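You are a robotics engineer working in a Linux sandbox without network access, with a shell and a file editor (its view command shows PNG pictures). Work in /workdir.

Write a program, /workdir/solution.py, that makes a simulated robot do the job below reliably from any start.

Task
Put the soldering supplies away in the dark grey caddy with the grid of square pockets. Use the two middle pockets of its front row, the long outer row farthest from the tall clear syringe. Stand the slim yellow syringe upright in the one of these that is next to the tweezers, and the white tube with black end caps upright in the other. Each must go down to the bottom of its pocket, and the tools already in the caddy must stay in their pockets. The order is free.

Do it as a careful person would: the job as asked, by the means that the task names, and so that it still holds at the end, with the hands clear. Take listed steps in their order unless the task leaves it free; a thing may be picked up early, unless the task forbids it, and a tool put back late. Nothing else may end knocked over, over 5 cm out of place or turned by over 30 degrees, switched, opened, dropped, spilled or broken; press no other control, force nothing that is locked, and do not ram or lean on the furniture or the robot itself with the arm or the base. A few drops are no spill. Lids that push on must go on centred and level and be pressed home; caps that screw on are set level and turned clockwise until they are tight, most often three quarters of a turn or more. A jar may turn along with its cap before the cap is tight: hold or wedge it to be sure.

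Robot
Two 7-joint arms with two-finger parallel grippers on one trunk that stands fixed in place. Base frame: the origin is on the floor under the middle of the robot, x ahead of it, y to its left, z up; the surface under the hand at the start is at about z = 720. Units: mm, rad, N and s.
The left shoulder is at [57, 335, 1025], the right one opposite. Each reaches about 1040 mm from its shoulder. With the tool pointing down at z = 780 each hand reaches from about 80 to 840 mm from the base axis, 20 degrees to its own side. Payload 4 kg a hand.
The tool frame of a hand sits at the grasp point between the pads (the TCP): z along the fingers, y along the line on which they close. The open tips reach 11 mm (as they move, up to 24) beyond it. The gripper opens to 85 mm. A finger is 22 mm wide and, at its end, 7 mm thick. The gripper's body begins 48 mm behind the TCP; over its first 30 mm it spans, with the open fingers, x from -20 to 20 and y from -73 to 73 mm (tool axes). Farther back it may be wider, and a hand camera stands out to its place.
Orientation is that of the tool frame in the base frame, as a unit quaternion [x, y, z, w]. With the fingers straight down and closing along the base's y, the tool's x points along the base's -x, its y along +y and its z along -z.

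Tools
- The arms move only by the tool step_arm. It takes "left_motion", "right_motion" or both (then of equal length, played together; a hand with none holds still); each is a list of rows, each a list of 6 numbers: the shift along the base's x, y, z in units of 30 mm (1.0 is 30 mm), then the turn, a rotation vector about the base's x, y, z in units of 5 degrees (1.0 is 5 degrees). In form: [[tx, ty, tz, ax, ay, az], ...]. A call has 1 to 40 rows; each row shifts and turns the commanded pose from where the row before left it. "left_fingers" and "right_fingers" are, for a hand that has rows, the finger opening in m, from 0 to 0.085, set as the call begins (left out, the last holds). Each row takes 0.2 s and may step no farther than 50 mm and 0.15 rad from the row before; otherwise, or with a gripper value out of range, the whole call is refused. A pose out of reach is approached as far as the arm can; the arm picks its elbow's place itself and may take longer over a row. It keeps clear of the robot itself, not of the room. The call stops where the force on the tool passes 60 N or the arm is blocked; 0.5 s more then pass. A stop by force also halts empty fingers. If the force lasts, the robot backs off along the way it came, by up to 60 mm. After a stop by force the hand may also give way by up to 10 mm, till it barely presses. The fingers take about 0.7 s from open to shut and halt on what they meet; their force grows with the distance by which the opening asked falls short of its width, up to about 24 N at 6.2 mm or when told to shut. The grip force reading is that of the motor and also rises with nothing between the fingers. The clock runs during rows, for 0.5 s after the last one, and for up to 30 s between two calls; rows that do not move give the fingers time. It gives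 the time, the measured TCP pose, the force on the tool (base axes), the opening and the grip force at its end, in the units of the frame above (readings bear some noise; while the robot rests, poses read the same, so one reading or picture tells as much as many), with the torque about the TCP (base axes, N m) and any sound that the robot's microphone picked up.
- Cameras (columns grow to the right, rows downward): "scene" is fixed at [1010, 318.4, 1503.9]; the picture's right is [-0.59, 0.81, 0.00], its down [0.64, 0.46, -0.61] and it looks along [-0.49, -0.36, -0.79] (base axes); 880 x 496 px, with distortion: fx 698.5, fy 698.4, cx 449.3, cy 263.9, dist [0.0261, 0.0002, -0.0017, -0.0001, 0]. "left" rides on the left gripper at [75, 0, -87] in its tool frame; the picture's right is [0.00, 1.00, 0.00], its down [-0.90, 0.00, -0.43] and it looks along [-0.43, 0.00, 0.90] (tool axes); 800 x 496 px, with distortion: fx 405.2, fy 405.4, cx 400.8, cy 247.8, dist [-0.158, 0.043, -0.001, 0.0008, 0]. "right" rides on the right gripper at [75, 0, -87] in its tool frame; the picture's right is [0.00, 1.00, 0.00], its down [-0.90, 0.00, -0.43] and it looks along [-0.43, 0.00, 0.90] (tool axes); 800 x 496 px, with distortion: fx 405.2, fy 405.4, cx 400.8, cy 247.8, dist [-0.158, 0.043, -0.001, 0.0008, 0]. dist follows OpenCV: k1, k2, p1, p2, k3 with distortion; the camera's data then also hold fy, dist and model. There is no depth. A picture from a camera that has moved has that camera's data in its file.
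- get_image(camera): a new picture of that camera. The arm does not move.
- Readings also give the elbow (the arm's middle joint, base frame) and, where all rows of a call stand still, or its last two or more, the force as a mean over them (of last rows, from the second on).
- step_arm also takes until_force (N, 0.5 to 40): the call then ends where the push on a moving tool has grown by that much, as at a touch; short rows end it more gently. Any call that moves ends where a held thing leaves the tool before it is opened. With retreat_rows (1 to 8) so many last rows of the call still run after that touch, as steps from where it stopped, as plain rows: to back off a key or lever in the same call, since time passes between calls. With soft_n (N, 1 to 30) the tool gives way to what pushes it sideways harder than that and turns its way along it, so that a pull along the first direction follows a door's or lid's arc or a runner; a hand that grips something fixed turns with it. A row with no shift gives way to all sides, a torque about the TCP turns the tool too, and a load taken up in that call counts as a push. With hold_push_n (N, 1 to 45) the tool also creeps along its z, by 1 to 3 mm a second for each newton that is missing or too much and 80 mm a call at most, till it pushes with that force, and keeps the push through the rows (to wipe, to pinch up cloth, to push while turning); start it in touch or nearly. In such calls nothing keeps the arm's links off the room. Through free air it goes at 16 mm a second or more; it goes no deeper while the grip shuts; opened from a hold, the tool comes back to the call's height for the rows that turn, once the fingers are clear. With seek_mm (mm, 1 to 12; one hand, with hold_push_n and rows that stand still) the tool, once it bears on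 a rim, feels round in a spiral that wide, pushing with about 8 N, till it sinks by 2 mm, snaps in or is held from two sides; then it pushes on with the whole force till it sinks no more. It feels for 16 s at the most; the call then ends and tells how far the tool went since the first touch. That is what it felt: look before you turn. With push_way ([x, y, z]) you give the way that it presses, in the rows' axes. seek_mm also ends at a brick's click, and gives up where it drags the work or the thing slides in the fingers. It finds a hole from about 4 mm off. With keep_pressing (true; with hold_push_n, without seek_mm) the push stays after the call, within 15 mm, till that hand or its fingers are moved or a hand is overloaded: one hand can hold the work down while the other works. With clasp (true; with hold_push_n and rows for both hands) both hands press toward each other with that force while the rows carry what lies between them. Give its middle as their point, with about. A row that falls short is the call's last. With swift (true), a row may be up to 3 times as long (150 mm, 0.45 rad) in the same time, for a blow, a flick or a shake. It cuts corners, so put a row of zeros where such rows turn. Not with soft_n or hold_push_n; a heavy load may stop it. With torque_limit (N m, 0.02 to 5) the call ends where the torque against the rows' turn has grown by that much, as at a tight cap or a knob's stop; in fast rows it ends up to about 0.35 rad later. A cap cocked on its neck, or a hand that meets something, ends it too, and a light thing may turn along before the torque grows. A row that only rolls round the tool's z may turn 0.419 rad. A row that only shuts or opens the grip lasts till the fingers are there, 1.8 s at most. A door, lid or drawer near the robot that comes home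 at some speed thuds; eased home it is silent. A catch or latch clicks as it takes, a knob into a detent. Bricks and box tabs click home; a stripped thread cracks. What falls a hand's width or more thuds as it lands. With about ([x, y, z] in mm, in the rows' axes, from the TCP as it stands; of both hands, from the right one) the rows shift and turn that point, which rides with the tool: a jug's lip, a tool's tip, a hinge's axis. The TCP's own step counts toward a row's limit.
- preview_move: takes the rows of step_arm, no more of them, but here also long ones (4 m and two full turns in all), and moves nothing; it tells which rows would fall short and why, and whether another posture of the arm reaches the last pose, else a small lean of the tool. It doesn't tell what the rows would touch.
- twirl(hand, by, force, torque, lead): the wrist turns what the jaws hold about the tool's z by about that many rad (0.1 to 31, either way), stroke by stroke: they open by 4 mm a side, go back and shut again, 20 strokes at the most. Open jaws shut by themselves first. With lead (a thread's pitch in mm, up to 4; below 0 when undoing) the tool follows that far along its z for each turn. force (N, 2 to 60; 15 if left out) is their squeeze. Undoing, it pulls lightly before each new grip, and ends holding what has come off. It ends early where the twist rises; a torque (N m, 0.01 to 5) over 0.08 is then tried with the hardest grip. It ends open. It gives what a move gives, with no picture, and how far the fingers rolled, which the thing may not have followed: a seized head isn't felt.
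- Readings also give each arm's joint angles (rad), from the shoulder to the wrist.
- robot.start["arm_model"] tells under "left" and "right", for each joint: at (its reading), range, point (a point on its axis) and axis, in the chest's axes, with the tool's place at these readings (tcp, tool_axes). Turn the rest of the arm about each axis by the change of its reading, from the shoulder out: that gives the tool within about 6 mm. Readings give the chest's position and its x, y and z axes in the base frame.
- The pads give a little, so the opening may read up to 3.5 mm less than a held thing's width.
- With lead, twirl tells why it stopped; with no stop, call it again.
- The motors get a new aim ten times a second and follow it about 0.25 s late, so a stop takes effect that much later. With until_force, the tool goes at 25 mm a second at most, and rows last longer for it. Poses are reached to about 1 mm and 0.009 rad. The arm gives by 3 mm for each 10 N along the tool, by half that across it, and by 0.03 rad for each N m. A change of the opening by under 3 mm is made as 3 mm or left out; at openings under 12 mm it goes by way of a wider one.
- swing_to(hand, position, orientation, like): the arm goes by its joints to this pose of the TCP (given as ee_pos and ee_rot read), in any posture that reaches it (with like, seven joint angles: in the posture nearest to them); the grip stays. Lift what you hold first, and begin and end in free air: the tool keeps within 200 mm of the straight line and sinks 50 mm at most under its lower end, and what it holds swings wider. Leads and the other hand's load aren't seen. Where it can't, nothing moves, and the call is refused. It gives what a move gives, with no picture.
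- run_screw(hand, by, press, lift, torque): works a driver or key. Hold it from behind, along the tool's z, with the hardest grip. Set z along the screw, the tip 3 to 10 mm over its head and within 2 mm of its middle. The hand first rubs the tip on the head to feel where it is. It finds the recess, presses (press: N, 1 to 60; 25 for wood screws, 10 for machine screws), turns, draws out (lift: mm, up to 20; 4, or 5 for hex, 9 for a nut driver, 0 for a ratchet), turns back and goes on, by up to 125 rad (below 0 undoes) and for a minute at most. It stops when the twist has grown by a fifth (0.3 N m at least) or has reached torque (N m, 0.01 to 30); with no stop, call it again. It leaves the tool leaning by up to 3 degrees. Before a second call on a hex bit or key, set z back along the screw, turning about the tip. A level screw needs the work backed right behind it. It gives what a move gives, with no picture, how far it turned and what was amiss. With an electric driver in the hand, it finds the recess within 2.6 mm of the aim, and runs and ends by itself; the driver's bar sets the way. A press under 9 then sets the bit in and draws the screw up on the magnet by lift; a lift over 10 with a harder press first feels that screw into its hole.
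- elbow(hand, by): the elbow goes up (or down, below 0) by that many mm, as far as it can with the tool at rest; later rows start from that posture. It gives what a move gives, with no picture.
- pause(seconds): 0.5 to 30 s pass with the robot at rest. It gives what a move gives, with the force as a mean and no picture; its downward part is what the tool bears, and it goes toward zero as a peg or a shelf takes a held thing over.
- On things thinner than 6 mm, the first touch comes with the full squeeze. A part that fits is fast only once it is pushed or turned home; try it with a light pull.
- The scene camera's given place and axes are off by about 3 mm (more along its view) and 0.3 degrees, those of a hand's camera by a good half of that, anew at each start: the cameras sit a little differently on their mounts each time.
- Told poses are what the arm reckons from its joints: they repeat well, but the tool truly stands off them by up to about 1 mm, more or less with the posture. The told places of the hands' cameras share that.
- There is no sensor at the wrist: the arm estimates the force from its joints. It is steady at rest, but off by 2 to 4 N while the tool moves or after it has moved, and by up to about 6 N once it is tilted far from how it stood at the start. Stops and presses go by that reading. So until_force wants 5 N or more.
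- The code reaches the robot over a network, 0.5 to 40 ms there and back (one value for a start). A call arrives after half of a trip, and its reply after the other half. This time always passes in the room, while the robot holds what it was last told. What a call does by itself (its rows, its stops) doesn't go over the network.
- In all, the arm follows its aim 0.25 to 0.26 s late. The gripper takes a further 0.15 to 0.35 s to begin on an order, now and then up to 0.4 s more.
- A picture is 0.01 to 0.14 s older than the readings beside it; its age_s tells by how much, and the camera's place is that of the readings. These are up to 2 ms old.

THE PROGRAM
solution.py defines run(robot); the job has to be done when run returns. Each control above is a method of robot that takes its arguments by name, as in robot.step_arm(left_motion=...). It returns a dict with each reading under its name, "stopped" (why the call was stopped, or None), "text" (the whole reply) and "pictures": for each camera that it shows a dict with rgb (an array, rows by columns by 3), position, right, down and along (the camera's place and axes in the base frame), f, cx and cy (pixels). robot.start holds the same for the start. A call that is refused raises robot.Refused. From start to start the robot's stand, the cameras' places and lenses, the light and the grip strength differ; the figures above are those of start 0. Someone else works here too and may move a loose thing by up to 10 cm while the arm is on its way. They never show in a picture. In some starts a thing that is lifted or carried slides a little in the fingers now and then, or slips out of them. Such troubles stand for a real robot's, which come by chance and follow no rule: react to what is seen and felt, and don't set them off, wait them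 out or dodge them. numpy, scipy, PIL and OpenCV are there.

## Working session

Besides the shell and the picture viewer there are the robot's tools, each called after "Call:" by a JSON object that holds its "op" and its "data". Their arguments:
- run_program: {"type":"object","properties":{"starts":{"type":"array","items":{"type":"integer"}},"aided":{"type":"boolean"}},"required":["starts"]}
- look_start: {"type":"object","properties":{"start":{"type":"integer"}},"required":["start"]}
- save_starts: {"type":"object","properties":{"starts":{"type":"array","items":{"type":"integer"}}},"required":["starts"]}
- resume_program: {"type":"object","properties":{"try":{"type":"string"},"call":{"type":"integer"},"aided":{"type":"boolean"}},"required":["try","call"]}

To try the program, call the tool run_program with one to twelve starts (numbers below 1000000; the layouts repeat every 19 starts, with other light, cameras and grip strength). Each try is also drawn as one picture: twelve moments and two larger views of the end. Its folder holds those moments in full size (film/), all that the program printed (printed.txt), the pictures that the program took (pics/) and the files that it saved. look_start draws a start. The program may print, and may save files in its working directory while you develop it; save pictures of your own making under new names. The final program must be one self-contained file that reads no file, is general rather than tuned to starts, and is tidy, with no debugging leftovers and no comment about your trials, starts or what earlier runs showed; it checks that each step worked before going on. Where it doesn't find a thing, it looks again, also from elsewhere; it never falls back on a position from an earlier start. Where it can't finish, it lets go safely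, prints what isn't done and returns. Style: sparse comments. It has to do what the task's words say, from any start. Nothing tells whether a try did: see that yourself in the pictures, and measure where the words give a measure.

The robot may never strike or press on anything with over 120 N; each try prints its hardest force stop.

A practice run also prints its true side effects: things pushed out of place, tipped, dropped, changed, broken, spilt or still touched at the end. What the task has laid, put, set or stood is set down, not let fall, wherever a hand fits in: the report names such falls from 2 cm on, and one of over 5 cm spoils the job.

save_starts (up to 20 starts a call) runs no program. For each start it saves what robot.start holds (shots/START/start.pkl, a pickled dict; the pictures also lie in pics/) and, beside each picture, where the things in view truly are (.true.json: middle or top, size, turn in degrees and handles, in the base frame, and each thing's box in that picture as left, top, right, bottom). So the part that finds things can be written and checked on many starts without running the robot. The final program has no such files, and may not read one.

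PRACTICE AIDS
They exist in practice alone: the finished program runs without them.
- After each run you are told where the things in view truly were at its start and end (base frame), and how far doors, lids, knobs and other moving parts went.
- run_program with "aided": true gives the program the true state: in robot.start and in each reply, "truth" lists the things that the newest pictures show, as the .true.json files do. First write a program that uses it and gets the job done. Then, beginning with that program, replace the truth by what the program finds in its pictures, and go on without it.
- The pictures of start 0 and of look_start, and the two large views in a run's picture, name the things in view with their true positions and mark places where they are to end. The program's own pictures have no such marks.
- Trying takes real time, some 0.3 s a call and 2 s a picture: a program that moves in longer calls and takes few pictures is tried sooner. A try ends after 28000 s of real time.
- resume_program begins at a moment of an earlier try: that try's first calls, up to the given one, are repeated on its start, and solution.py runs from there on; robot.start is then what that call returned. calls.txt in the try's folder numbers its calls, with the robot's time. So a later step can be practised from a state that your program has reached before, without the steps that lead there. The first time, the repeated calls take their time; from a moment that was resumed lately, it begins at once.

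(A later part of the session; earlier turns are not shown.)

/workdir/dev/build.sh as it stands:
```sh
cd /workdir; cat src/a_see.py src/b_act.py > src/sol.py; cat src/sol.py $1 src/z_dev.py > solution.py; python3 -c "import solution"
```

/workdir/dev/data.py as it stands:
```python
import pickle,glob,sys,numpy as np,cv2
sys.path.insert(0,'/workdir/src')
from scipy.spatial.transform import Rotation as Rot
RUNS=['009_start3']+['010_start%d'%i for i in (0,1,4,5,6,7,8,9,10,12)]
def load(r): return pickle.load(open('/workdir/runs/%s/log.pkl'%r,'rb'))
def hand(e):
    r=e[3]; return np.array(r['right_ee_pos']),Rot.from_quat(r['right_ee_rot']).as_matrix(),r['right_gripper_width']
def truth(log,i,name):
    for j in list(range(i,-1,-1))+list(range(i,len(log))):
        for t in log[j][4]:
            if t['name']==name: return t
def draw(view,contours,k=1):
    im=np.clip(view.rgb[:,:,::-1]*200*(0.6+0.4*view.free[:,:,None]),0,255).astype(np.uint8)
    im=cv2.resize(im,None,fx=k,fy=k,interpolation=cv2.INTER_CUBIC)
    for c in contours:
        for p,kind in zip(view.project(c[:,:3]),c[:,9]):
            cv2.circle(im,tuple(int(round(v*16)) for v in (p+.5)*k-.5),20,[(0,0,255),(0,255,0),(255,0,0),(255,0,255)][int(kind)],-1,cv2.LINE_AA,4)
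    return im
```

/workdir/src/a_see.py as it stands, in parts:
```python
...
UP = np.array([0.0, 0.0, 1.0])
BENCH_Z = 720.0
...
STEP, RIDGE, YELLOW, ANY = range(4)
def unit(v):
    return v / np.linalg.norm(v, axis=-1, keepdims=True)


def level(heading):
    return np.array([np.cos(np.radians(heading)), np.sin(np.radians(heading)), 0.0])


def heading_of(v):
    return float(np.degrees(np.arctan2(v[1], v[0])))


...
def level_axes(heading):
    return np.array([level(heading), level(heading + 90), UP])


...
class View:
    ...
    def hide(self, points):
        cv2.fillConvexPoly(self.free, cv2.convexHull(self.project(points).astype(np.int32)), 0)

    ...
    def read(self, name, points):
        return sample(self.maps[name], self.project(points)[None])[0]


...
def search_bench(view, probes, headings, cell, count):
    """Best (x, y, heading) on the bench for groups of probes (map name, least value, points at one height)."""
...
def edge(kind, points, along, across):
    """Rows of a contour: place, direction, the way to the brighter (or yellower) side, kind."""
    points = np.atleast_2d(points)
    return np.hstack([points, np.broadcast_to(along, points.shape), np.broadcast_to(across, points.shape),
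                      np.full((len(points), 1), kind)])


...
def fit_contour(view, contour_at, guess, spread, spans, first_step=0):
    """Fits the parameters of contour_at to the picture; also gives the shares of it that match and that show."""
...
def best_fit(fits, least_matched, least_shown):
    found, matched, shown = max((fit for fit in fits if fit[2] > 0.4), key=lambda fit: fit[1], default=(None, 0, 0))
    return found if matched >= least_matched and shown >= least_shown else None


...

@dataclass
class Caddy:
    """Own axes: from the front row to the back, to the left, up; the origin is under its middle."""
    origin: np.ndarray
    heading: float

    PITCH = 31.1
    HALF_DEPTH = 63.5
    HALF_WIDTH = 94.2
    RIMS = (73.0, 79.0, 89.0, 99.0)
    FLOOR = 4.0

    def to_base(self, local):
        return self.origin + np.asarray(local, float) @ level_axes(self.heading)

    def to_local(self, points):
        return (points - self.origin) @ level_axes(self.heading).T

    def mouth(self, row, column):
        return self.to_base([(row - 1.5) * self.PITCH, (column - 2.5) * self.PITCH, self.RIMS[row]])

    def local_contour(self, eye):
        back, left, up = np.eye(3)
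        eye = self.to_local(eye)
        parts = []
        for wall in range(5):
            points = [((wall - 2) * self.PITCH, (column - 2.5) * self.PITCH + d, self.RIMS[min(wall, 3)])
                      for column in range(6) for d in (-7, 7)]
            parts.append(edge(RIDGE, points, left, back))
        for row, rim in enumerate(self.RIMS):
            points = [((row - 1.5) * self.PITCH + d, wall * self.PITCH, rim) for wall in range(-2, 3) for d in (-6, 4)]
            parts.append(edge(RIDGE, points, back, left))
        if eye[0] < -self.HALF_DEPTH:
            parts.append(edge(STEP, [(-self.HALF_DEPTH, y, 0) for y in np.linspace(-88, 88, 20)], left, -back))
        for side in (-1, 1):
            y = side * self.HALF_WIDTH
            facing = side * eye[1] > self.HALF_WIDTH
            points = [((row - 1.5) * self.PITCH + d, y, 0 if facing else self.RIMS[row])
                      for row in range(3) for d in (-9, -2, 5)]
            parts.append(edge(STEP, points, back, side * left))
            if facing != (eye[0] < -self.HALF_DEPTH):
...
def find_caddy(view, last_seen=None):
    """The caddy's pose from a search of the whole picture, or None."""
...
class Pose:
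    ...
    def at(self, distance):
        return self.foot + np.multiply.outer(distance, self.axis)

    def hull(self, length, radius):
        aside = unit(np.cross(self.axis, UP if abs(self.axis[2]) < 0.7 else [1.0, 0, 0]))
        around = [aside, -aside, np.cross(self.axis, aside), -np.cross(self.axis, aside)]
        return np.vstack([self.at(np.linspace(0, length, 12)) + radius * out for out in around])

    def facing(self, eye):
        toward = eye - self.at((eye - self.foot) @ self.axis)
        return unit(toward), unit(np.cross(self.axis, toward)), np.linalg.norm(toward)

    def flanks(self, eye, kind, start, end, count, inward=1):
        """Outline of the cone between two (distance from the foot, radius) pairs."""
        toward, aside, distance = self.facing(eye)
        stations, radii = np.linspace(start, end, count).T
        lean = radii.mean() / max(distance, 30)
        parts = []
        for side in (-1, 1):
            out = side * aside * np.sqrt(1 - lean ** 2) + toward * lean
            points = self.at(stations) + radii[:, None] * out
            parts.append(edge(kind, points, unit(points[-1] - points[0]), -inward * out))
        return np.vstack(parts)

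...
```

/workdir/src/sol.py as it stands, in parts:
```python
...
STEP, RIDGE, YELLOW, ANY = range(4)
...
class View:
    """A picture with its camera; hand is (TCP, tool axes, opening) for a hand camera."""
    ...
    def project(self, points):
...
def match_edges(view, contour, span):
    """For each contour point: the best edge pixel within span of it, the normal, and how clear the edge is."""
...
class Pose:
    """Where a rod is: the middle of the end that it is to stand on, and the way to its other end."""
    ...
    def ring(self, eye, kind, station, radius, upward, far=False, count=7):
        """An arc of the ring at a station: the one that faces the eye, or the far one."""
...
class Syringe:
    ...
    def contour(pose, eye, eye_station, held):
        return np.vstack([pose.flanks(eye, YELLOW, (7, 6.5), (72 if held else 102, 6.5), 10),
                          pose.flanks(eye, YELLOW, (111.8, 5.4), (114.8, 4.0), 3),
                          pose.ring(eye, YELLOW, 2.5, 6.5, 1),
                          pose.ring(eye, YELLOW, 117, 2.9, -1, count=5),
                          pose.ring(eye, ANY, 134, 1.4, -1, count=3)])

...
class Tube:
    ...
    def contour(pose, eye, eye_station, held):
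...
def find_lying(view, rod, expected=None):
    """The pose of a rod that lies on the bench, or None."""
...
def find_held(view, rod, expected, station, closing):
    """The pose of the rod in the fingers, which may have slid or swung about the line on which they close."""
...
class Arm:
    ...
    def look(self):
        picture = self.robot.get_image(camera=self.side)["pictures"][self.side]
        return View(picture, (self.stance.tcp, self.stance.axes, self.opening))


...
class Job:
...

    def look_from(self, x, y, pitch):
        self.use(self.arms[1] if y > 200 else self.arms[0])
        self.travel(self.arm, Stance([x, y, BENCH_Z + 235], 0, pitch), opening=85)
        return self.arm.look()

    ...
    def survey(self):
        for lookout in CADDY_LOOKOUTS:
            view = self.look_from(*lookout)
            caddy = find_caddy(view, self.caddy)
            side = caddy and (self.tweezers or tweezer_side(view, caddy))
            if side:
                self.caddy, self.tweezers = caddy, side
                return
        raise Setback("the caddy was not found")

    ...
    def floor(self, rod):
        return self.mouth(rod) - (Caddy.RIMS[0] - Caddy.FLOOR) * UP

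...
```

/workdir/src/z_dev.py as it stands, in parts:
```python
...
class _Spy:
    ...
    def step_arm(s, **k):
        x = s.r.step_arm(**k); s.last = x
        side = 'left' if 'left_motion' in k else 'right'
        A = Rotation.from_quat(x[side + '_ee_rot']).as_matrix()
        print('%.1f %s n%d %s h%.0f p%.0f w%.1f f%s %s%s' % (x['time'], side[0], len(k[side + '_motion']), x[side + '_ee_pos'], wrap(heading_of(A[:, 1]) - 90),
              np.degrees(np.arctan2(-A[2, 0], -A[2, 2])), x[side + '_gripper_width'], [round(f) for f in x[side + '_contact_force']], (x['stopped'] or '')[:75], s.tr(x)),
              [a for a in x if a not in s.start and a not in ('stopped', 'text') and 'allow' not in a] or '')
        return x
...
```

```bash
cd /workdir && cut -c1-170 runs/011_start2/trace.txt | sed 's/the force on the tool changed by as much as was asked.\{0,25\}/TOUCH/'
```

```text
1.8 l n6 [479.7, 380.4, 1000.0] h-0 p0 w85.1 f[1, -2, 0]  
4.5 r n11 [600.3, 40.4, 955.3] h-0 p35 w85.1 f[0, -2, 0]  C[820, 50, 770, -90, 0] 
   pic 0 right 
      find_caddy (([821.3, 49.4, 721.1], -0.3), [0.93, 0.6, 0.59, 0.37])
      tweezer_side (1, {-1: np.float32(0.012631932), 1: np.float32(0.18141958)})
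6.6 r n7 [649.7, -21.0, 954.6] h0 p0 w85.1 f[0, 0, 0]  
   pic 1 right 
      find_lying (([661.8, 200.1, 727.2], -90.1, 90.1), [(1.0, 1.0), (0.66, 1.0), (0.63, 1.0)])
11.1 r n18 [661.5, 94.2, 855.7] h-90 p-45 w36.1 f[0, -2, -1]  
   pic 2 right 
      find_lying (([660.0, 199.7, 726.8], -90.1, 90.0), [(1.0, 1.0), (0.68, 1.0)])
12.5 r n4 [662.1, 94.0, 780.2] h-90 p-45 w36.1 f[-1, -2, -2]  
   pic 3 right 
      find_lying (([660.2, 199.8, 727.2], -90.1, 90.1), [(1.0, 1.0), (0.68, 1.0)])
13.4 r n2 [659.5, 94.0, 772.9] h-90 p-45 w36.1 f[0, -1, -2]  
16.5 r n16 [660.3, 93.8, 744.0] h-90 p-45 w36.1 f[0, -3, 0] stopped in row 13 (right hand): the force on the tool changed by as much as ['stopped in row 13 (right hand)']
17.4 r n2 [659.8, 94.1, 746.2] h-90 p-45 w36.1 f[0, -3, -1]  
18.7 r n2 [659.8, 94.1, 746.2] h-90 p-45 w13.6 f[0, -3, -1]  ['left_mean force', 'right_mean force']
   pic 4 right 
      find_held (([660.6, 199.8, 727.5], -90.6, 90.2), '(([ 0. ,  0.1, -0.4, -0.1, -0.5]), (0.99), ([ 0. ,  0.2, -0.4, -0. , -0.5]), (0.99))')
19.7 r n2 [659.5, 93.9, 774.2] h-90 p-45 w13.6 f[0, -3, -2]  S[660, 124, 755, -1, 90] 
24.4 r n21 [671.2, 67.8, 914.6] h-0 p45 w13.6 f[1, -2, -1]  S[691, 67, 884, 85, 1] 
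   pic 5 right 
      find_held (([692.7, 66.8, 809.5], 171.3, 1.4), '(([-0.5, -1.8, -0.2, -0.4,  0.8]), (0.98), ([-0.5, -1.5, -0.2, -0. ,  0.8]), (0.98))')
      find_caddy (([820.9, 49.1, 721.1], -0.3), [0.92, 0.57, 0.56, 0.26])
25.9 r n4 [755.3, 68.3, 912.9] h-0 p44 w13.6 f[1, -3, 0]  S[774, 68, 882, 85, 1] 
   pic 6 right 
      find_held (([774.2, 67.4, 807.2], 93.0, 0.4), '(([ 0.1, -1.2,  0.4, -1.8,  0. ]), (1.0), ([ 0.1, -0.1,  0.4, -0. ,  0. ]), (1.0))')
      find_caddy (([821.0, 49.7, 720.9], -0.3), [0.95, 0.63, 0.59, 0.3])
33.3 r n34 [756.1, 69.1, 830.5] h-0 p44 w13.6 f[0, -2, 0] stopped in row 33 (right hand): the force on the tool changed by as much as S[775, 69, 800, 85, 1] ['stopped in 
34.6 r n2 [755.5, 68.4, 829.9] h-0 p44 w20.5 f[2, -2, -1]  S[773, 67, 800, 85, 0] ['left_mean force', 'right_mean force']
35.9 r n4 [675.8, 68.6, 855.3] h-0 p43 w20.5 f[1, -2, -1]  
37.2 r n4 [655.8, 50.8, 910.2] h-0 p45 w85.1 f[1, -2, -2]  
   pic 7 right 
      find_caddy (([820.9, 49.5, 721.0], -0.3), [0.87, 0.57, 0.56, 0.55])
      find_standing (([768.0, 66.2, 726.5], -163.0, 0.4), [-7.0, -1.8, 1.5, -0.4, -0.1], 1.0)
      find_standing (None, [0.6, 6.1, 0.6, 0.8, -0.0], 0.47)
39.7 r n8 [650.1, -20.0, 955.8] h0 p0 w85.1 f[-1, -2, -1]  
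   pic 8 right 
      find_lying (None, [(0.4, 1.0), (0.39, 1.0), (0.38, 1.0)])
   pic 9 scene 
      find_lying (None, [(0.97, 1.0), (0.78, 1.0), (0.74, 1.0)])
42.7 r n8 [699.5, -220.2, 955.0] h-0 p8 w85.1 f[-1, -1, 0]  
   pic 10 right 
      find_lying (([725.3, -161.9, 730.8], -37.2, 89.9), [(0.88, 1.0), (0.75, 1.0), (0.72, 1.0)])
45.2 r n7 [751.5, -181.2, 851.8] h-37 p15 w44.4 f[1, -2, 0]  
   pic 11 right 
      find_lying (([723.4, -161.4, 731.7], -37.6, 88.7), [(0.99, 1.0), (0.73, 1.0)])
46.6 r n4 [774.9, -199.3, 781.2] h-37 p15 w44.4 f[0, 0, -1]  
   pic 12 right 
      find_lying (([723.2, -160.8, 732.8], -37.6, 88.7), [(0.95, 1.0), (0.73, 1.0)])
47.6 r n2 [771.4, -198.7, 774.1] h-38 p15 w44.4 f[0, 0, -1]  
50.8 r n16 [772.0, -198.1, 744.1] h-38 p15 w44.4 f[0, -1, 0] stopped in row 14 (right hand): the force on the tool changed by as much as ['stopped in row 14 (right hand)'
51.7 r n2 [772.2, -198.1, 746.2] h-38 p15 w44.4 f[0, -1, 0]  
53.2 r n2 [772.2, -198.3, 746.3] h-38 p15 w21.6 f[0, -2, 0]  T[772, -198, 733, 52, 92] ['left_mean force', 'right_mean force']
54.1 r n2 [771.4, -198.7, 774.5] h-38 p15 w21.6 f[1, -1, 0]  T[771, -198, 759, 51, 94] 
56.8 r n11 [670.9, -129.4, 774.5] h-101 p15 w21.6 f[1, -1, -1]  T[670, -129, 759, -11, 94] 
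59.7 r n16 [671.1, -129.6, 749.1] h-101 p15 w21.6 f[0, -1, 0] stopped in row 12 (right hand): the force on the tool changed by as much as T[671, -129, 734, -11, 93] ['sto
61.0 r n2 [671.0, -129.6, 748.9] h-100 p15 w34.5 f[0, 0, 0]  T[671, -130, 731, -10, 90] ['left_mean force', 'right_mean force']
62.5 r n5 [670.2, -129.0, 851.2] h-100 p15 w34.5 f[0, 0, 0]  
65.2 r n11 [662.7, -173.7, 854.4] h-100 p-45 w44.4 f[1, -2, -2]  
   pic 13 right 
      find_lying (([681.4, -69.2, 731.1], -100.5, 90.1), [(1.0, 1.0), (0.79, 1.0)])
66.6 r n4 [661.5, -172.9, 780.1] h-100 p-45 w44.4 f[0, -2, -1]  
   pic 14 right 
      find_lying (([681.7, -69.7, 731.0], -100.5, 89.9), [(1.0, 1.0), (0.76, 1.0)])
67.6 r n2 [662.1, -174.3, 773.2] h-100 p-45 w44.4 f[0, -2, -1]  
70.7 r n16 [663.3, -174.2, 743.2] h-100 p-45 w44.4 f[0, -3, -1] stopped in row 13 (right hand): the force on the tool changed by as much as ['stopped in row 13 (right han
71.6 r n2 [663.0, -173.7, 745.4] h-100 p-45 w44.4 f[0, -2, -1]  
73.1 r n2 [663.0, -173.7, 745.4] h-100 p-45 w21.6 f[0, -1, -2]  ['left_mean force', 'right_mean force']
   pic 15 right 
      find_held (([681.9, -69.5, 731.1], -100.3, 89.9), '(([ 0.2, -0.3,  0.5, -0.6,  0.2]), (0.95), ([ 0.2, -0. ,  0.4, -0.1,  0.2]), (0.95))')
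74.1 r n2 [662.3, -173.5, 773.7] h-100 p-45 w21.6 f[-1, -3, -1]  T[670, -129, 757, -11, 94] 
79.0 r n22 [675.2, 34.2, 914.8] h-1 p45 w21.6 f[2, -3, -1]  T[692, 34, 869, 74, 177] 
   pic 16 right 
      find_held (([695.6, 34.0, 809.6], -178.1, 3.8), '(([-0.6, -4.1, -0.1, -0. , -0.3]), (0.9), ([-0.6, -4.1, -0.1, -0. , -0.3]), (0.9))')
      find_caddy (([820.9, 50.0, 720.7], -0.2), [0.87, 0.51, 0.5, 0.47])
81.1 r n4 [761.0, 33.6, 912.6] h-0 p41 w21.6 f[1, -2, -1]  T[774, 34, 867, 74, 179] 
   pic 17 right 
      find_held (([780.3, 34.6, 807.5], -165.4, 3.6), '(([-1. , -3.3, -0.2, -0.2, -0.2]), (0.79), ([-1. , -3.2, -0.3, -0. , -0.2]), (0.77))')
      find_caddy (([821.1, 49.8, 721.7], -0.2), [0.91, 0.54, 0.5, 0.3])
82.8 r n2 [761.1, 34.3, 914.9] h-0 p37 w21.6 f[1, -1, -2]  T[772, 34, 868, 74, 176] 
   pic 18 right 
      find_held (([758.2, 34.7, 808.7], -1.7, 11.0), '(([ 1.9, 10.9,  0.4,  3. ,  0.2]), (0.85), ([ 1.6,  8.9,  0.4, -0. ,  0.1]), (0.69))')
      find_caddy (([821.3, 49.8, 721.2], -0.3), [0.91, 0.49, 0.48, 0.3])
84.8 r n3 [757.3, 34.2, 913.8] h-0 p48 w21.6 f[2, -2, -2]  T[776, 34, 870, 75, 174] 
   pic 19 right 
      find_held (([783.1, 34.3, 809.9], -179.0, 5.1), '(([-0.6, -5.5,  0.1, -0.2,  0.1]), (0.95), ([-0.6, -5.2,  0.1,  0. ,  0.1]), (0.93))')
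      find_caddy (([821.0, 49.8, 721.2], -0.3), [0.85, 0.53, 0.52, 0.34])
85.9 r n2 [758.3, 34.5, 914.0] h-1 p43 w21.6 f[1, -1, -2]  T[774, 34, 868, 74, 178] 
   pic 20 right 
      find_held (([776.2, 33.6, 808.5], 177.0, 2.5), '(([-0.1, -2.2, -0.4, -2.7,  0. ]), (0.88), ([ 0.1,  0.1, -0.5,  0. , -0.1]), (0.84))')
      find_caddy (([821.2, 49.9, 721.1], -0.3), [0.88, 0.53, 0.51, 0.32])
87.6 r n2 [760.5, 34.8, 913.4] h0 p41 w21.6 f[1, -1, -2]  T[774, 35, 867, 75, 179] 
   pic 21 right 
      find_held (([773.4, 36.0, 807.2], -70.6, 0.8), '(([ 0.3,  3. ,  0.4,  3.5, -0.2]), (0.8), ([-0. , -0. ,  0.3, -0. , -0.2]), (0.78))')
      find_caddy (([821.2, 49.8, 721.1], -0.2), [0.86, 0.51, 0.49, 0.27])
89.3 r n2 [761.4, 33.8, 915.6] h-1 p41 w21.6 f[1, -2, 0]  T[775, 33, 870, 74, 179] 
   pic 22 right 
      find_held (([775.1, 33.1, 809.5], 144.1, 0.2), '(([ 0.1,  1.2, -0.4,  1.5,  0.2]), (0.8), ([-0.1, -0. , -0.3, -0. ,  0.3]), (0.82))')
      find_caddy (([821.0, 49.7, 721.1], -0.3), [0.9, 0.51, 0.5, 0.27])
91.0 r n2 [761.4, 34.4, 913.8] h0 p41 w21.6 f[0, -2, -1]  T[775, 34, 868, 75, 179] 
   pic 23 right 
      find_held (([780.9, 34.2, 808.4], -175.0, 3.6), '(([-0.6, -4. , -0. , -1. , -0.3]), (0.74), ([-0.5, -3.4, -0.3, -0. , -0.5]), (0.76))')
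      find_caddy (([821.0, 49.7, 721.1], -0.2), [0.87, 0.52, 0.5, 0.27])
92.7 r n2 [761.2, 33.8, 913.7] h-0 p37 w21.6 f[1, -2, -1]  T[772, 34, 867, 74, 176] 
   pic 24 right 
      find_held (([758.9, 34.7, 807.4], -3.8, 10.4), '(([ 1.5, 10.2,  0.5,  2.8,  0.2]), (0.84), ([0.8, 8.5, 0.5, 0.1, 0.1]), (0.73))')
      find_caddy (([821.1, 49.9, 721.3], -0.2), [0.86, 0.47, 0.46, 0.26])
94.6 r n3 [757.0, 33.9, 914.6] h-0 p48 w21.6 f[2, -2, 0]  T[776, 34, 871, 75, 174] 
   pic 25 right 
      find_held (([782.4, 33.6, 810.4], -179.4, 5.1), '(([-0.5, -6.9, -0.3, -2.2,  0.1]), (0.87), ([-0.5, -5.2, -0.2, -0. ,  0.2]), (0.86))')
      find_caddy (([821.0, 49.7, 720.8], -0.3), [0.87, 0.53, 0.52, 0.33])
96.3 r n2 [758.1, 34.9, 913.0] h-0 p43 w21.6 f[2, -2, -2]  T[773, 35, 867, 74, 179] 
   pic 26 right 
      find_held (([775.0, 34.7, 807.2], -176.4, 1.6), '(([-0.1, -1.2,  0.1, -1.8,  0.1]), (0.8), ([ 0.2,  0.3,  0. , -0. , -0. ]), (0.75))')
      find_caddy (([820.9, 49.9, 721.2], -0.2), [0.87, 0.52, 0.49, 0.33])
103.7 r n33 [758.8, 34.8, 831.6] h-0 p42 w21.6 f[2, -2, 0] stopped in row 30 (right hand): the force on the tool changed by as much as T[773, 35, 786, 74, 179] ['stopped 
105.0 r n2 [758.8, 34.7, 831.6] h-0 p42 w28.8 f[1, -2, 0]  S[773, 68, 800, 84, 1] T[774, 35, 786, 74, 180] ['left_mean force', 'right_mean force']
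106.3 r n4 [677.9, 35.3, 857.3] h-0 p42 w28.8 f[1, -1, 0]  S[773, 67, 800, 84, 0] 
108.1 r n4 [656.5, 50.5, 910.3] h-0 p45 w85.1 f[1, -2, -1]  
   pic 27 right 
      find_caddy (([820.8, 49.5, 721.0], -0.3), [0.79, 0.5, 0.49, 0.48])
      find_standing (([768.3, 66.6, 726.4], -145.6, 0.5), [-6.6, -1.7, 1.4, -0.4, -0.3], 1.0)
      find_standing (([773.0, 35.4, 725.8], -107.4, 0.4), [-1.4, 0.6, 0.8, -0.1, -0.4], 0.96)
done: ['yellow syringe', 'white tube']
```

View /workdir/runs/011_start2/film.png

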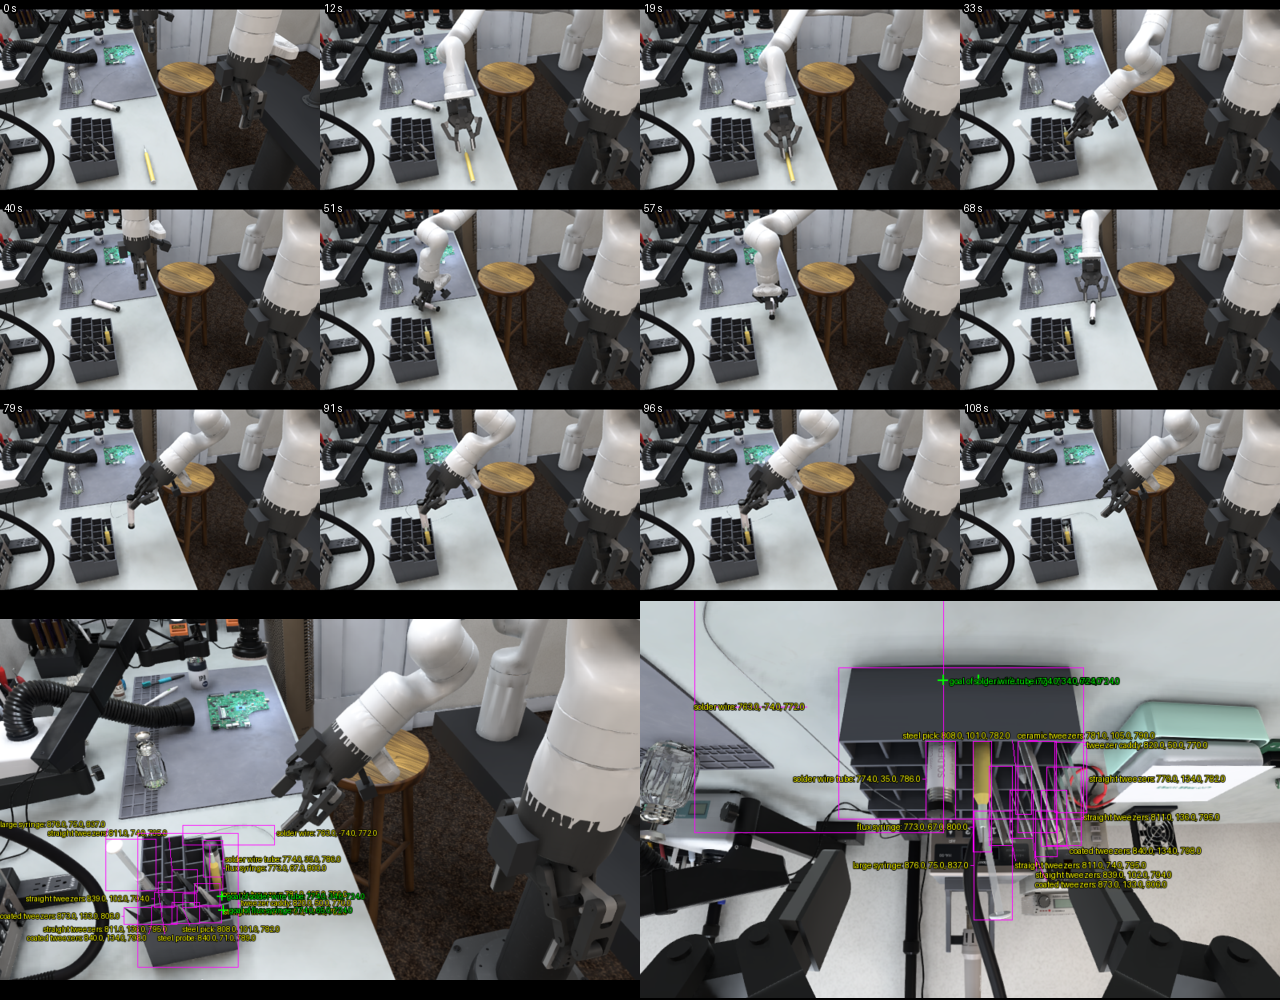

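```bash
cd /workdir && cat > dev/t4.py <<'E'
from data import *
from sol import *
np.set_printoptions(precision=2,suppress=True,linewidth=220)
ims=[]
log=load('011_start2'); cls=Tube;i0=15
p0,R0,_=hand(log[i0]); f=find_lying(View(log[i0-1][2],hand(log[i0-1])),cls); foot=(f.foot-p0)@R0; ax=f.axis@R0
for i in range(15,21):
    v=View(log[i][2],hand(log[i])); p,R,_=hand(log[i])
    f=find_held(v,cls,Pose(p+R@foot,R@ax),97,R[:,1]); foot=(f.foot-p)@R; ax=f.axis@R; print(find_held.info)
    ims.append(draw(v,[cls.contour(f,v.eye,94,True)],2)[:,660:940])
cv2.imwrite('my/z.png',np.vstack([np.hstack(ims),np.hstack([log[8][2]['rgb'],log[9][2]['rgb']])[:,:,::-1]]))
E
python3 dev/t4.py
```

```text
(array([ 0.2, -0.3,  0.5, -0.6,  0.2]), np.float64(0.95), array([ 0.2, -0. ,  0.5, -0.1,  0.2]), np.float64(0.95))
(array([-0.6, -4.1, -0.1, -0. , -0.3]), np.float64(0.9), array([-0.5, -4.1, -0.1, -0. , -0.3]), np.float64(0.9))
(array([-1. , -3.4, -0.2, -0.2, -0.2]), np.float64(0.79), array([-1. , -3.3, -0.3, -0. , -0.2]), np.float64(0.77))
(array([1.3, 6.3, 0.3, 3.5, 0.3]), np.float64(0.77), array([ 0.7,  3.3,  0.3, -0. ,  0.2]), np.float64(0.77))
(array([ 0.1,  0.1,  0.1, -0.1,  0.1]), np.float64(0.91), array([ 0.1,  0.1,  0. , -0. ,  0.1]), np.float64(0.9))
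(array([ 0.3,  2.3, -0.4,  2.6,  0. ]), np.float64(0.84), array([ 0.1, -0. , -0.3, -0. ,  0.2]), np.float64(0.88))
```

View /workdir/my/z.png

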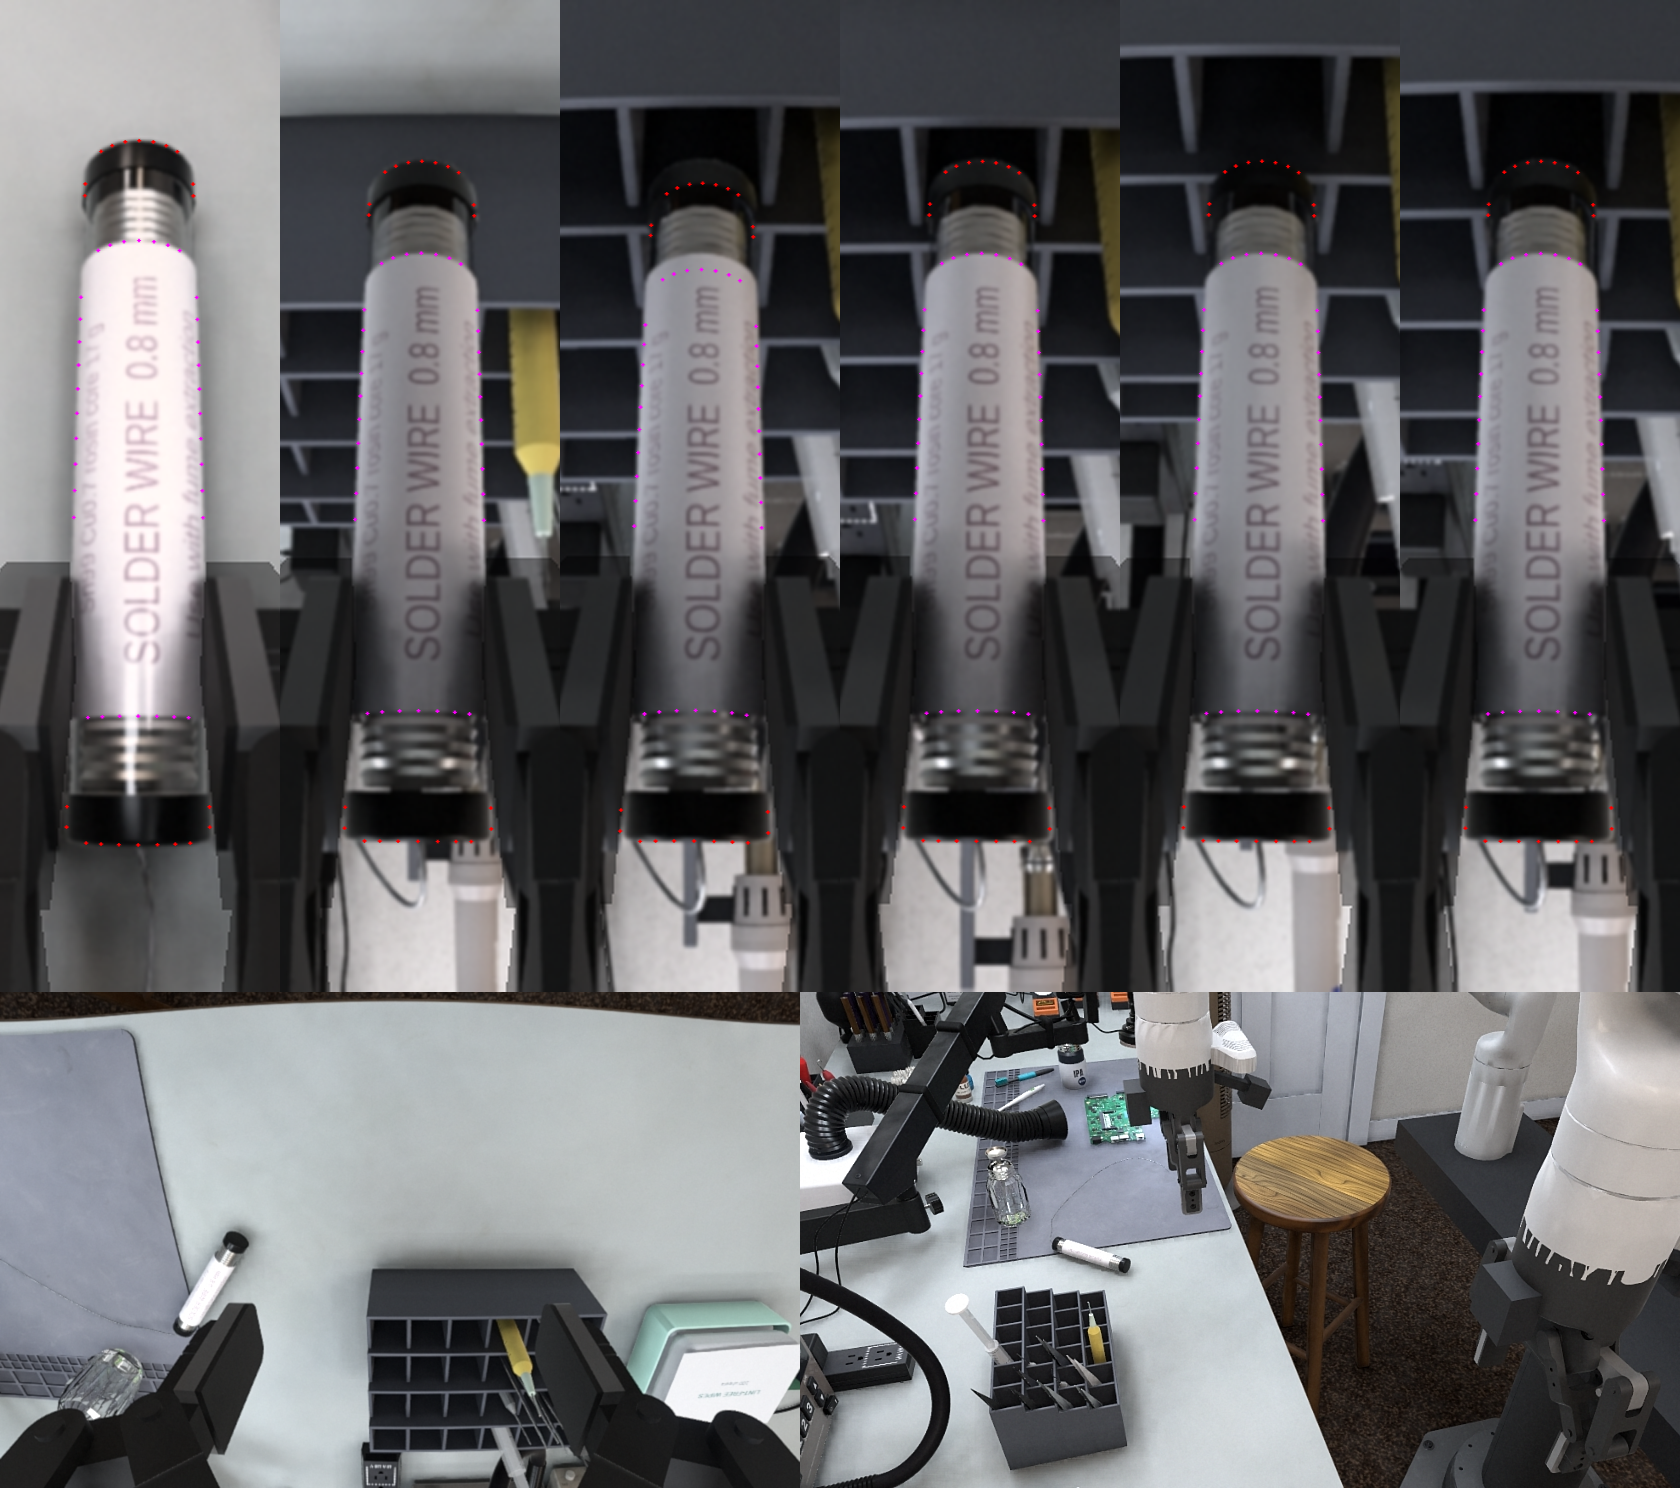

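```bash
cd /workdir && cat > dev/cal_coil.py <<'E'
from data import *
from sol import *
from scipy.optimize import least_squares
np.set_printoptions(precision=2,suppress=True,linewidth=220)
for r in RUNS:
    log=load(r); cls=Tube;i0=16; o=[]
    p0,R0,_=hand(log[i0]); f=find_lying(View(log[i0-1][2],hand(log[i0-1])),cls); foot=(f.foot-p0)@R0; ax=f.axis@R0
    for i in (16,17):
        v=View(log[i][2],hand(log[i])); p,R,_=hand(log[i])
        f=find_held(v,cls,Pose(p+R@foot,R@ax),94,R[:,1]); foot=(f.foot-p)@R; ax=f.axis@R
        for s0,rad,up in ((9,8.3,1),(116,10.8,-1)):
            tg,n,cl=match_edges(v,f.ring(v.eye,STEP,s0,rad,up),5)
            s=least_squares(lambda d:((v.project(f.ring(v.eye,STEP,d[0],rad,1)[:,:3])-tg)*n).sum(1),[s0],loss='cauchy')
            o.append((s.x[0],np.abs(s.fun).max(),cl.mean()))
    print(np.array(o).ravel())
E
python3 dev/cal_coil.py
```

```text
[  9.57   0.27   1.   116.25   0.07   1.     9.44   0.26   1.   116.29   0.2    1.  ]
[  9.8    0.35   1.   116.04   0.1    1.     9.66   0.36   1.   116.13   0.18   1.  ]
[  9.81   0.3    1.   116.05   0.16   1.     9.61   0.32   1.   116.1    0.69   1.  ]
[  9.55   0.24   1.   116.27   0.33   1.     9.42   0.3    1.   116.3    0.31   1.  ]
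[  9.75   0.25   1.   116.12   0.37   1.     9.55   0.14   1.   116.18   0.16   1.  ]
[  9.7    0.25   1.   116.24   0.1    1.     9.52   0.31   1.   116.11   0.45   1.  ]
[  9.68   0.4    1.   116.23   0.19   1.     9.4    0.39   1.   116.24   1.09   1.  ]
[  9.76   0.4    1.   116.17   0.19   1.     9.47   0.38   1.   116.24   0.15   1.  ]
[  9.7    0.3    1.   116.16   0.2    1.     9.44   0.48   1.   116.13   0.55   1.  ]
[  9.57   0.48   1.   116.19   0.09   1.     9.58   0.19   1.   116.4    0.15   1.  ]
[  9.67   0.54   1.   116.13   0.22   1.     9.52   0.21   1.   115.72   2.6    1.  ]
```

```bash
cd /workdir && python3 - <<'E'
s=open('src/a_see.py').read()
s=s[:s.index("    def flanks(self, eye")]
s=s.rstrip()+'''


@dataclass
class Flanks:
    """Both outlines of a rod between two (station, radius) pairs. Stations are counted from the foot."""
    kind: int
    start: tuple
    end: tuple
    count: int
    inward: int = 1

    def contour(self, pose, eye):
        toward, aside, distance = pose.facing(eye)
        stations, radii = np.linspace(self.start, self.end, self.count).T
        lean = radii.mean() / max(distance, 30)
        parts = []
        for side in (-1, 1):
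            out = side * aside * np.sqrt(1 - lean ** 2) + toward * lean
            points = pose.at(stations) + radii[:, None] * out
            parts.append(edge(self.kind, points, unit(points[-1] - points[0]), -self.inward * out))
        return np.vstack(parts)


@dataclass
class Ring:
    """An edge that runs round a rod. Of an end whose face is seen, the far arc is the outline."""
    kind: int
    station: float
    radius: float
    upward: int
    count: int = 7
    is_end: bool = False

    def contour(self, pose, eye):
        toward, aside, _ = pose.facing(eye)
        if self.is_end and (eye - pose.at(self.station)) @ pose.axis * self.upward > 0:
            toward = -toward
        angles = np.linspace(-0.75, 0.75, self.count)[:, None]
        points = pose.at(self.station) + self.radius * (np.cos(angles) * toward + np.sin(angles) * aside)
        return edge(self.kind, points, np.cos(angles) * aside - np.sin(angles) * toward, self.upward * pose.axis)


@dataclass(eq=False)
class Rod:
    """from_divider is where it is to stand: so far from the front row's middle wall toward the tweezers."""
    name: str
    length: float
    radius: float
    middle: float
    from_divider: float
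    probes: list
    lying: list
    held: list
    standing: list


def strip(stations, offsets, height):
    return np.array([(station, offset, height) for station in stations for offset in offsets], float)


SYRINGE_NECK = [Flanks(YELLOW, (111.8, 5.4), (114.8, 4.0), 3), Ring(YELLOW, 117, 2.9, -1, 5)]
SYRINGE_ENDS = [Ring(YELLOW, 2.5, 6.5, 1), Ring(ANY, 134, 1.4, -1, 3)]
SYRINGE = Rod(
    "yellow syringe", length=152.0, radius=7.0, middle=59.0, from_divider=18.0,
    probes=[("yellow", 0.0, strip(range(-52, 0, 12), [-3, 3], 7)),
            ("yellow", 0.0, strip(range(4, 53, 12), [-3, 3], 7)),
            ("plain", 0.0, strip([-40, 0, 40], [-18, 18], 7)),
            ("plain", 0.0, strip([-70, 70], [0], 7))],
    lying=[Flanks(YELLOW, (7, 6.5), (102, 6.5), 10), *SYRINGE_NECK, *SYRINGE_ENDS],
    held=[Flanks(YELLOW, (7, 6.5), (72, 6.5), 10), *SYRINGE_NECK, *SYRINGE_ENDS],
    standing=[Flanks(YELLOW, (72, 6.5), (105, 6.5), 6), *SYRINGE_NECK])

# The tube's foot is the cap farther from the label. The wire leaves by the other and would keep it off the floor.
TUBE_TOP = [Ring(STEP, 122.8, 10.8, 1, is_end=True), Flanks(STEP, (118, 10.8), (121, 10.8), 2, -1)]
TUBE_COLLAR = [Ring(ANY, 105.1, 10.8, -1), Ring(STEP, 116.2, 10.8, -1)]
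TUBE = Rod(
    "white tube", length=123.0, radius=11.0, middle=61.5, from_divider=-15.6,
    probes=[("black", 0.0, strip([-59, -57], [-4, 4], 21)),
            ("black", 0.0, strip([57, 59], [-4, 4], 21)),
            ("white", 0.0, strip(range(-30, 31, 10), [0], 21)),
            ("light", 0.2, strip([-58], [-22, 22], 11)),
            ("light", 0.2, strip([58], [-22, 22], 11)),
            ("light", 0.4, strip([-82, 82], [0], 11))],
    lying=[Flanks(STEP, (29, 10.8), (100, 10.8), 10), Ring(STEP, 23.6, 10.8, 1), Ring(STEP, 105.1, 10.8, -1),
           Ring(STEP, 0, 10.8, -1, is_end=True), Flanks(STEP, (2, 10.8), (5, 10.8), 2, -1), *TUBE_TOP],
    held=[Flanks(ANY, (29, 10.8), (72, 10.8), 8), Ring(STEP, 9.55, 8.3, 1, 9), Ring(STEP, 23.6, 10.8, 1, 11),
          *TUBE_COLLAR, *TUBE_TOP],
    standing=[Flanks(STEP, (72, 10.8), (102, 10.8), 7), *TUBE_COLLAR])
RODS = (SYRINGE, TUBE)


def outline(features, pose, view):
    return np.vstack([feature.contour(pose, view.eye) for feature in features])


def fit_lying(view, rod, middle, heading):
    def pose_at(values):
        axis = unit(level(values[3]) + np.radians(values[4]) * UP)
        return Pose(values[:3] - rod.middle * axis, axis)

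    guess = np.array([*middle[:2], BENCH_Z + rod.radius, heading, 0])
    span = int(np.clip(2200 / np.linalg.norm(view.eye - guess[:3]), 6, 16))
    values, matched, shown = fit_contour(view, lambda trial: outline(rod.lying, pose_at(trial), view),
                                         guess, [8, 8, 1.0, 8, 0.7], (span, 5, 3))
    return pose_at(values), matched, shown


def looks_like(view, rod, pose):
    middle = pose.at(rod.middle) - rod.radius * UP
    axes = level_axes(heading_of(pose.axis))
    return all(view.read(name, middle + points @ axes).mean() > 0.2 for name, least, points in rod.probes if not least)


def find_lying(view, rod, expected=None):
    """The pose of a rod that lies on the bench, or None."""
    if expected is not None:
        fits = [fit_lying(view, rod, expected.at(rod.middle), heading_of(expected.axis) + flip) for flip in (0, 180)]
        find_lying.fits = fits
        pose = best_fit(fits, 0.88, 0.6)
        if pose is not None:
            return pose
    fits = [fit_lying(view, rod, np.array([x, y, 0]) + shift * level(heading), heading + flip)
            for x, y, heading in search_bench(view, rod.probes, np.arange(0.0, 180, 4), 2.5, 4)
            for flip in (0, 180) for shift in (0, -5, 5)]
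    find_lying.fits = fits
    return best_fit([fit for fit in fits if looks_like(view, rod, fit[0])], 0.7, 0.85)


def find_held(view, rod, expected, station, closing):
    """The pose of the rod in the fingers, which may have slid or swung about the line on which they close."""
    normal = np.cross(closing, expected.axis)

    def pose_at(values):
        slide, swing, aside, out, skew = values
        axis = unit(expected.axis + np.tan(np.radians(swing)) * normal + np.radians(skew) * closing)
        return Pose(expected.at(station) + aside * closing + out * normal - (station + slide) * axis, axis)

    def contour_at(values):
        return outline(rod.held, pose_at(values), view)

    def likeliest(trials, count):
        return sorted(trials, key=lambda trial: -match_edges(view, contour_at(trial), 2)[2].sum())[:count]

    def fit(trial, play, spans):
        return fit_contour(view, contour_at, np.zeros(5), [10, 10, 3, play, 1], spans, trial)

    values, matched, _ = fit(0, 0.5, (6, 4, 3))
    first = matched
    if matched < 0.94:
        _, _, aside, _, skew = values
        swings = sorted(np.arange(-36, 37, 1.5), key=abs)
        fits = [fit(0, 2, (12, 6, 3))]
        for slide, *_ in likeliest([(slide, 0, aside, 0, skew) for slide in range(-25, 21)], 6):
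            trials = likeliest([(slide, swing, aside, 0, skew) for swing in swings], 3)
            fits += [fit(trial, 2, (6, 4, 3)) for trial in trials]
        other, matched_there, _ = max(fits, key=lambda found: found[1])
        if matched_there > matched + 0.06:
            values, matched = other, matched_there
    find_held.info = (values.round(1), round(first, 2), round(matched, 2))
    return pose_at(values) if matched > 0.65 else None


def find_standing(view, rod, floor):
    """The pose of a rod that stands in the front pocket whose floor is given, or None."""
    def pose_at(values):
        axis = unit(UP + np.radians([*values[3:], 0]))
        return Pose(floor + values[:3] + 100 * (UP - axis), axis)

    play = Caddy.PITCH / 2 - rod.radius
    fits = [fit_contour(view, lambda trial: outline(rod.standing, pose_at(trial), view),
                        np.zeros(5), [play, play, 3, 5, 5], (10, 5, 3), [x, y, 0, x / 2, y / 2])
            for x, y in product((0, -1.5 * play, 1.5 * play), repeat=2)]
    find_standing.info = max(fits, key=lambda f: f[1])
    values = best_fit(fits, 0.8, 0.7)
    return None if values is None else pose_at(values)
'''
open('src/a_see.py','w').write(s)
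s=open('src/b_act.py').read()
s=s.replace("def look_from(self, x, y, pitch):","def look_from(self, x, y, pitch, opening=20):").replace("0, pitch), opening=85)\n        return self.arm.look()","0, pitch), opening=opening)\n        return self.arm.look()")
s=s.replace("view = self.look_from(*lookout)\n            caddy","view = self.look_from(*lookout, opening=85)\n            caddy")
open('src/b_act.py','w').write(s)
s=open('src/z_dev.py').read()
s=s.replace("(x['stopped'] or '')[:75]","('TOUCH' if 'was asked' in (x['stopped'] or '') else (x['stopped'] or '')[:90])").replace("and 'allow' not in a]","and 'allow' not in a and 'mean' not in a and 'stopped' not in a]")
open('src/z_dev.py','w').write(s)
E
sh dev/build.sh
cat > dev/t_held.py <<'E'
from data import *
from sol import *
np.set_printoptions(precision=1,suppress=True,linewidth=220)
def seq(r,cls,name,idx):
    log=load(r); i0=idx[0]; cad=None
    p0,R0,_=hand(log[i0]); f=find_lying(View(log[i0-1][2],hand(log[i0-1])),cls); foot=(f.foot-p0)@R0; ax=f.axis@R0
    out=[]
    for i in idx:
        v=View(log[i][2],hand(log[i])); p,R,_=hand(log[i])
        f=find_held(v,cls,Pose(p+R@foot,R@ax),95,R[:,1]); t=truth(log,i,name); foot=(f.foot-p)@R; ax=f.axis@R
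        if i==i0: continue
        v.hide(f.hull(cls.length,cls.radius+2))
        cad=find_caddy(v,cad); tc=np.array(truth(log,i,'tweezer caddy')['centre'])-[0,0,50]
        out.append('%4.1f t%4.1f/%d m%.2f/%.2f'%((f.at(cls.length/2)-cad.origin-(t['centre']-tc))[0],np.degrees(f.axis[0]),min(t['tilt'],180-t['tilt']),find_held.info[1],find_held.info[2]))
    return ' | '.join(out)
for r in RUNS: print(r[9:].ljust(2),seq(r,SYRINGE,'flux syringe',(3,4,5)),' || ',seq(r,TUBE,'solder wire tube',(16,17,18)))
print(seq('011_start2',TUBE,'solder wire tube',range(15,27)))
E
python3 dev/t_held.py
```

```text
3  -1.8 t-4.5/4 m0.74/0.88 | -2.1 t-4.4/4 m0.92/0.92  ||  -0.7 t-0.6/1 m0.97/0.97 | -1.1 t 0.4/1 m0.75/0.98
0  -0.2 t 0.8/1 m1.00/1.00 |  0.1 t 0.7/1 m0.96/0.96  ||  -0.0 t-0.3/1 m1.00/1.00 | -0.9 t-0.5/1 m0.96/0.96
1  -0.6 t 1.0/0 m1.00/1.00 |  0.3 t 0.5/0 m0.97/0.97  ||  -0.2 t-0.2/0 m0.98/0.98 |  0.0 t-0.1/0 m0.61/0.98
4  -2.5 t-1.0/0 m0.93/0.93 | -2.3 t-1.0/1 m0.93/0.93  ||  -1.1 t-0.5/1 m0.95/0.95 | -0.9 t-0.6/1 m0.95/0.95
5   0.3 t 1.3/0 m0.98/0.98 |  0.5 t 0.7/0 m0.97/0.97  ||   0.5 t 0.8/1 m1.00/1.00 | -0.1 t 0.2/1 m0.99/0.99
6  -0.9 t 0.1/0 m0.99/0.99 | -0.7 t 0.2/0 m0.96/0.96  ||  -1.0 t-0.4/1 m0.98/0.98 | -0.7 t-0.3/1 m1.00/1.00
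7  -0.6 t 0.3/0 m0.98/0.98 | -0.5 t 0.1/0 m0.95/0.95  ||  -0.7 t 0.3/1 m0.97/0.97 | -0.5 t 0.2/1 m0.97/0.97
8   0.3 t 0.5/0 m0.99/0.99 |  0.1 t 0.4/0 m0.96/0.96  ||  -0.5 t-0.1/1 m1.00/1.00 | -0.9 t-0.4/0 m0.97/0.97
9  -1.7 t-1.1/0 m0.93/0.93 | -2.2 t-1.4/0 m0.94/0.94  ||  -1.1 t-0.5/1 m1.00/1.00 | -0.9 t-0.5/1 m1.00/1.00
10  0.1 t 0.8/1 m1.00/1.00 | -0.3 t 0.8/1 m0.96/0.96  ||  -0.2 t 0.9/1 m0.98/0.98 | -0.7 t 0.4/1 m0.95/0.95
12  1.1 t-0.9/3 m1.00/1.00 |  1.3 t-1.4/3 m0.89/0.89  ||  -1.2 t-7.3/7 m0.32/0.93 | -0.4 t-7.3/7 m0.95/0.95
-1.2 t-3.6/3 m0.64/0.93 | -0.5 t 0.2/1 m0.95/0.95 | -1.3 t 3.6/4 m0.91/0.91 | -0.7 t-7.1/6 m0.95/0.95 | -1.5 t-2.3/2 m0.95/0.95 | -1.4 t 0.4/1 m0.96/0.96 | -1.1 t-0.0/1 m0.94/0.94 | -1.1 t-0.1/1 m0.94/0.94 | -1.3 t 3.7/4 m0.92/0.92 | -1.4 t-6.8/6 m0.93/0.93 | -0.9 t-1.8/1 m0.98/0.98
```

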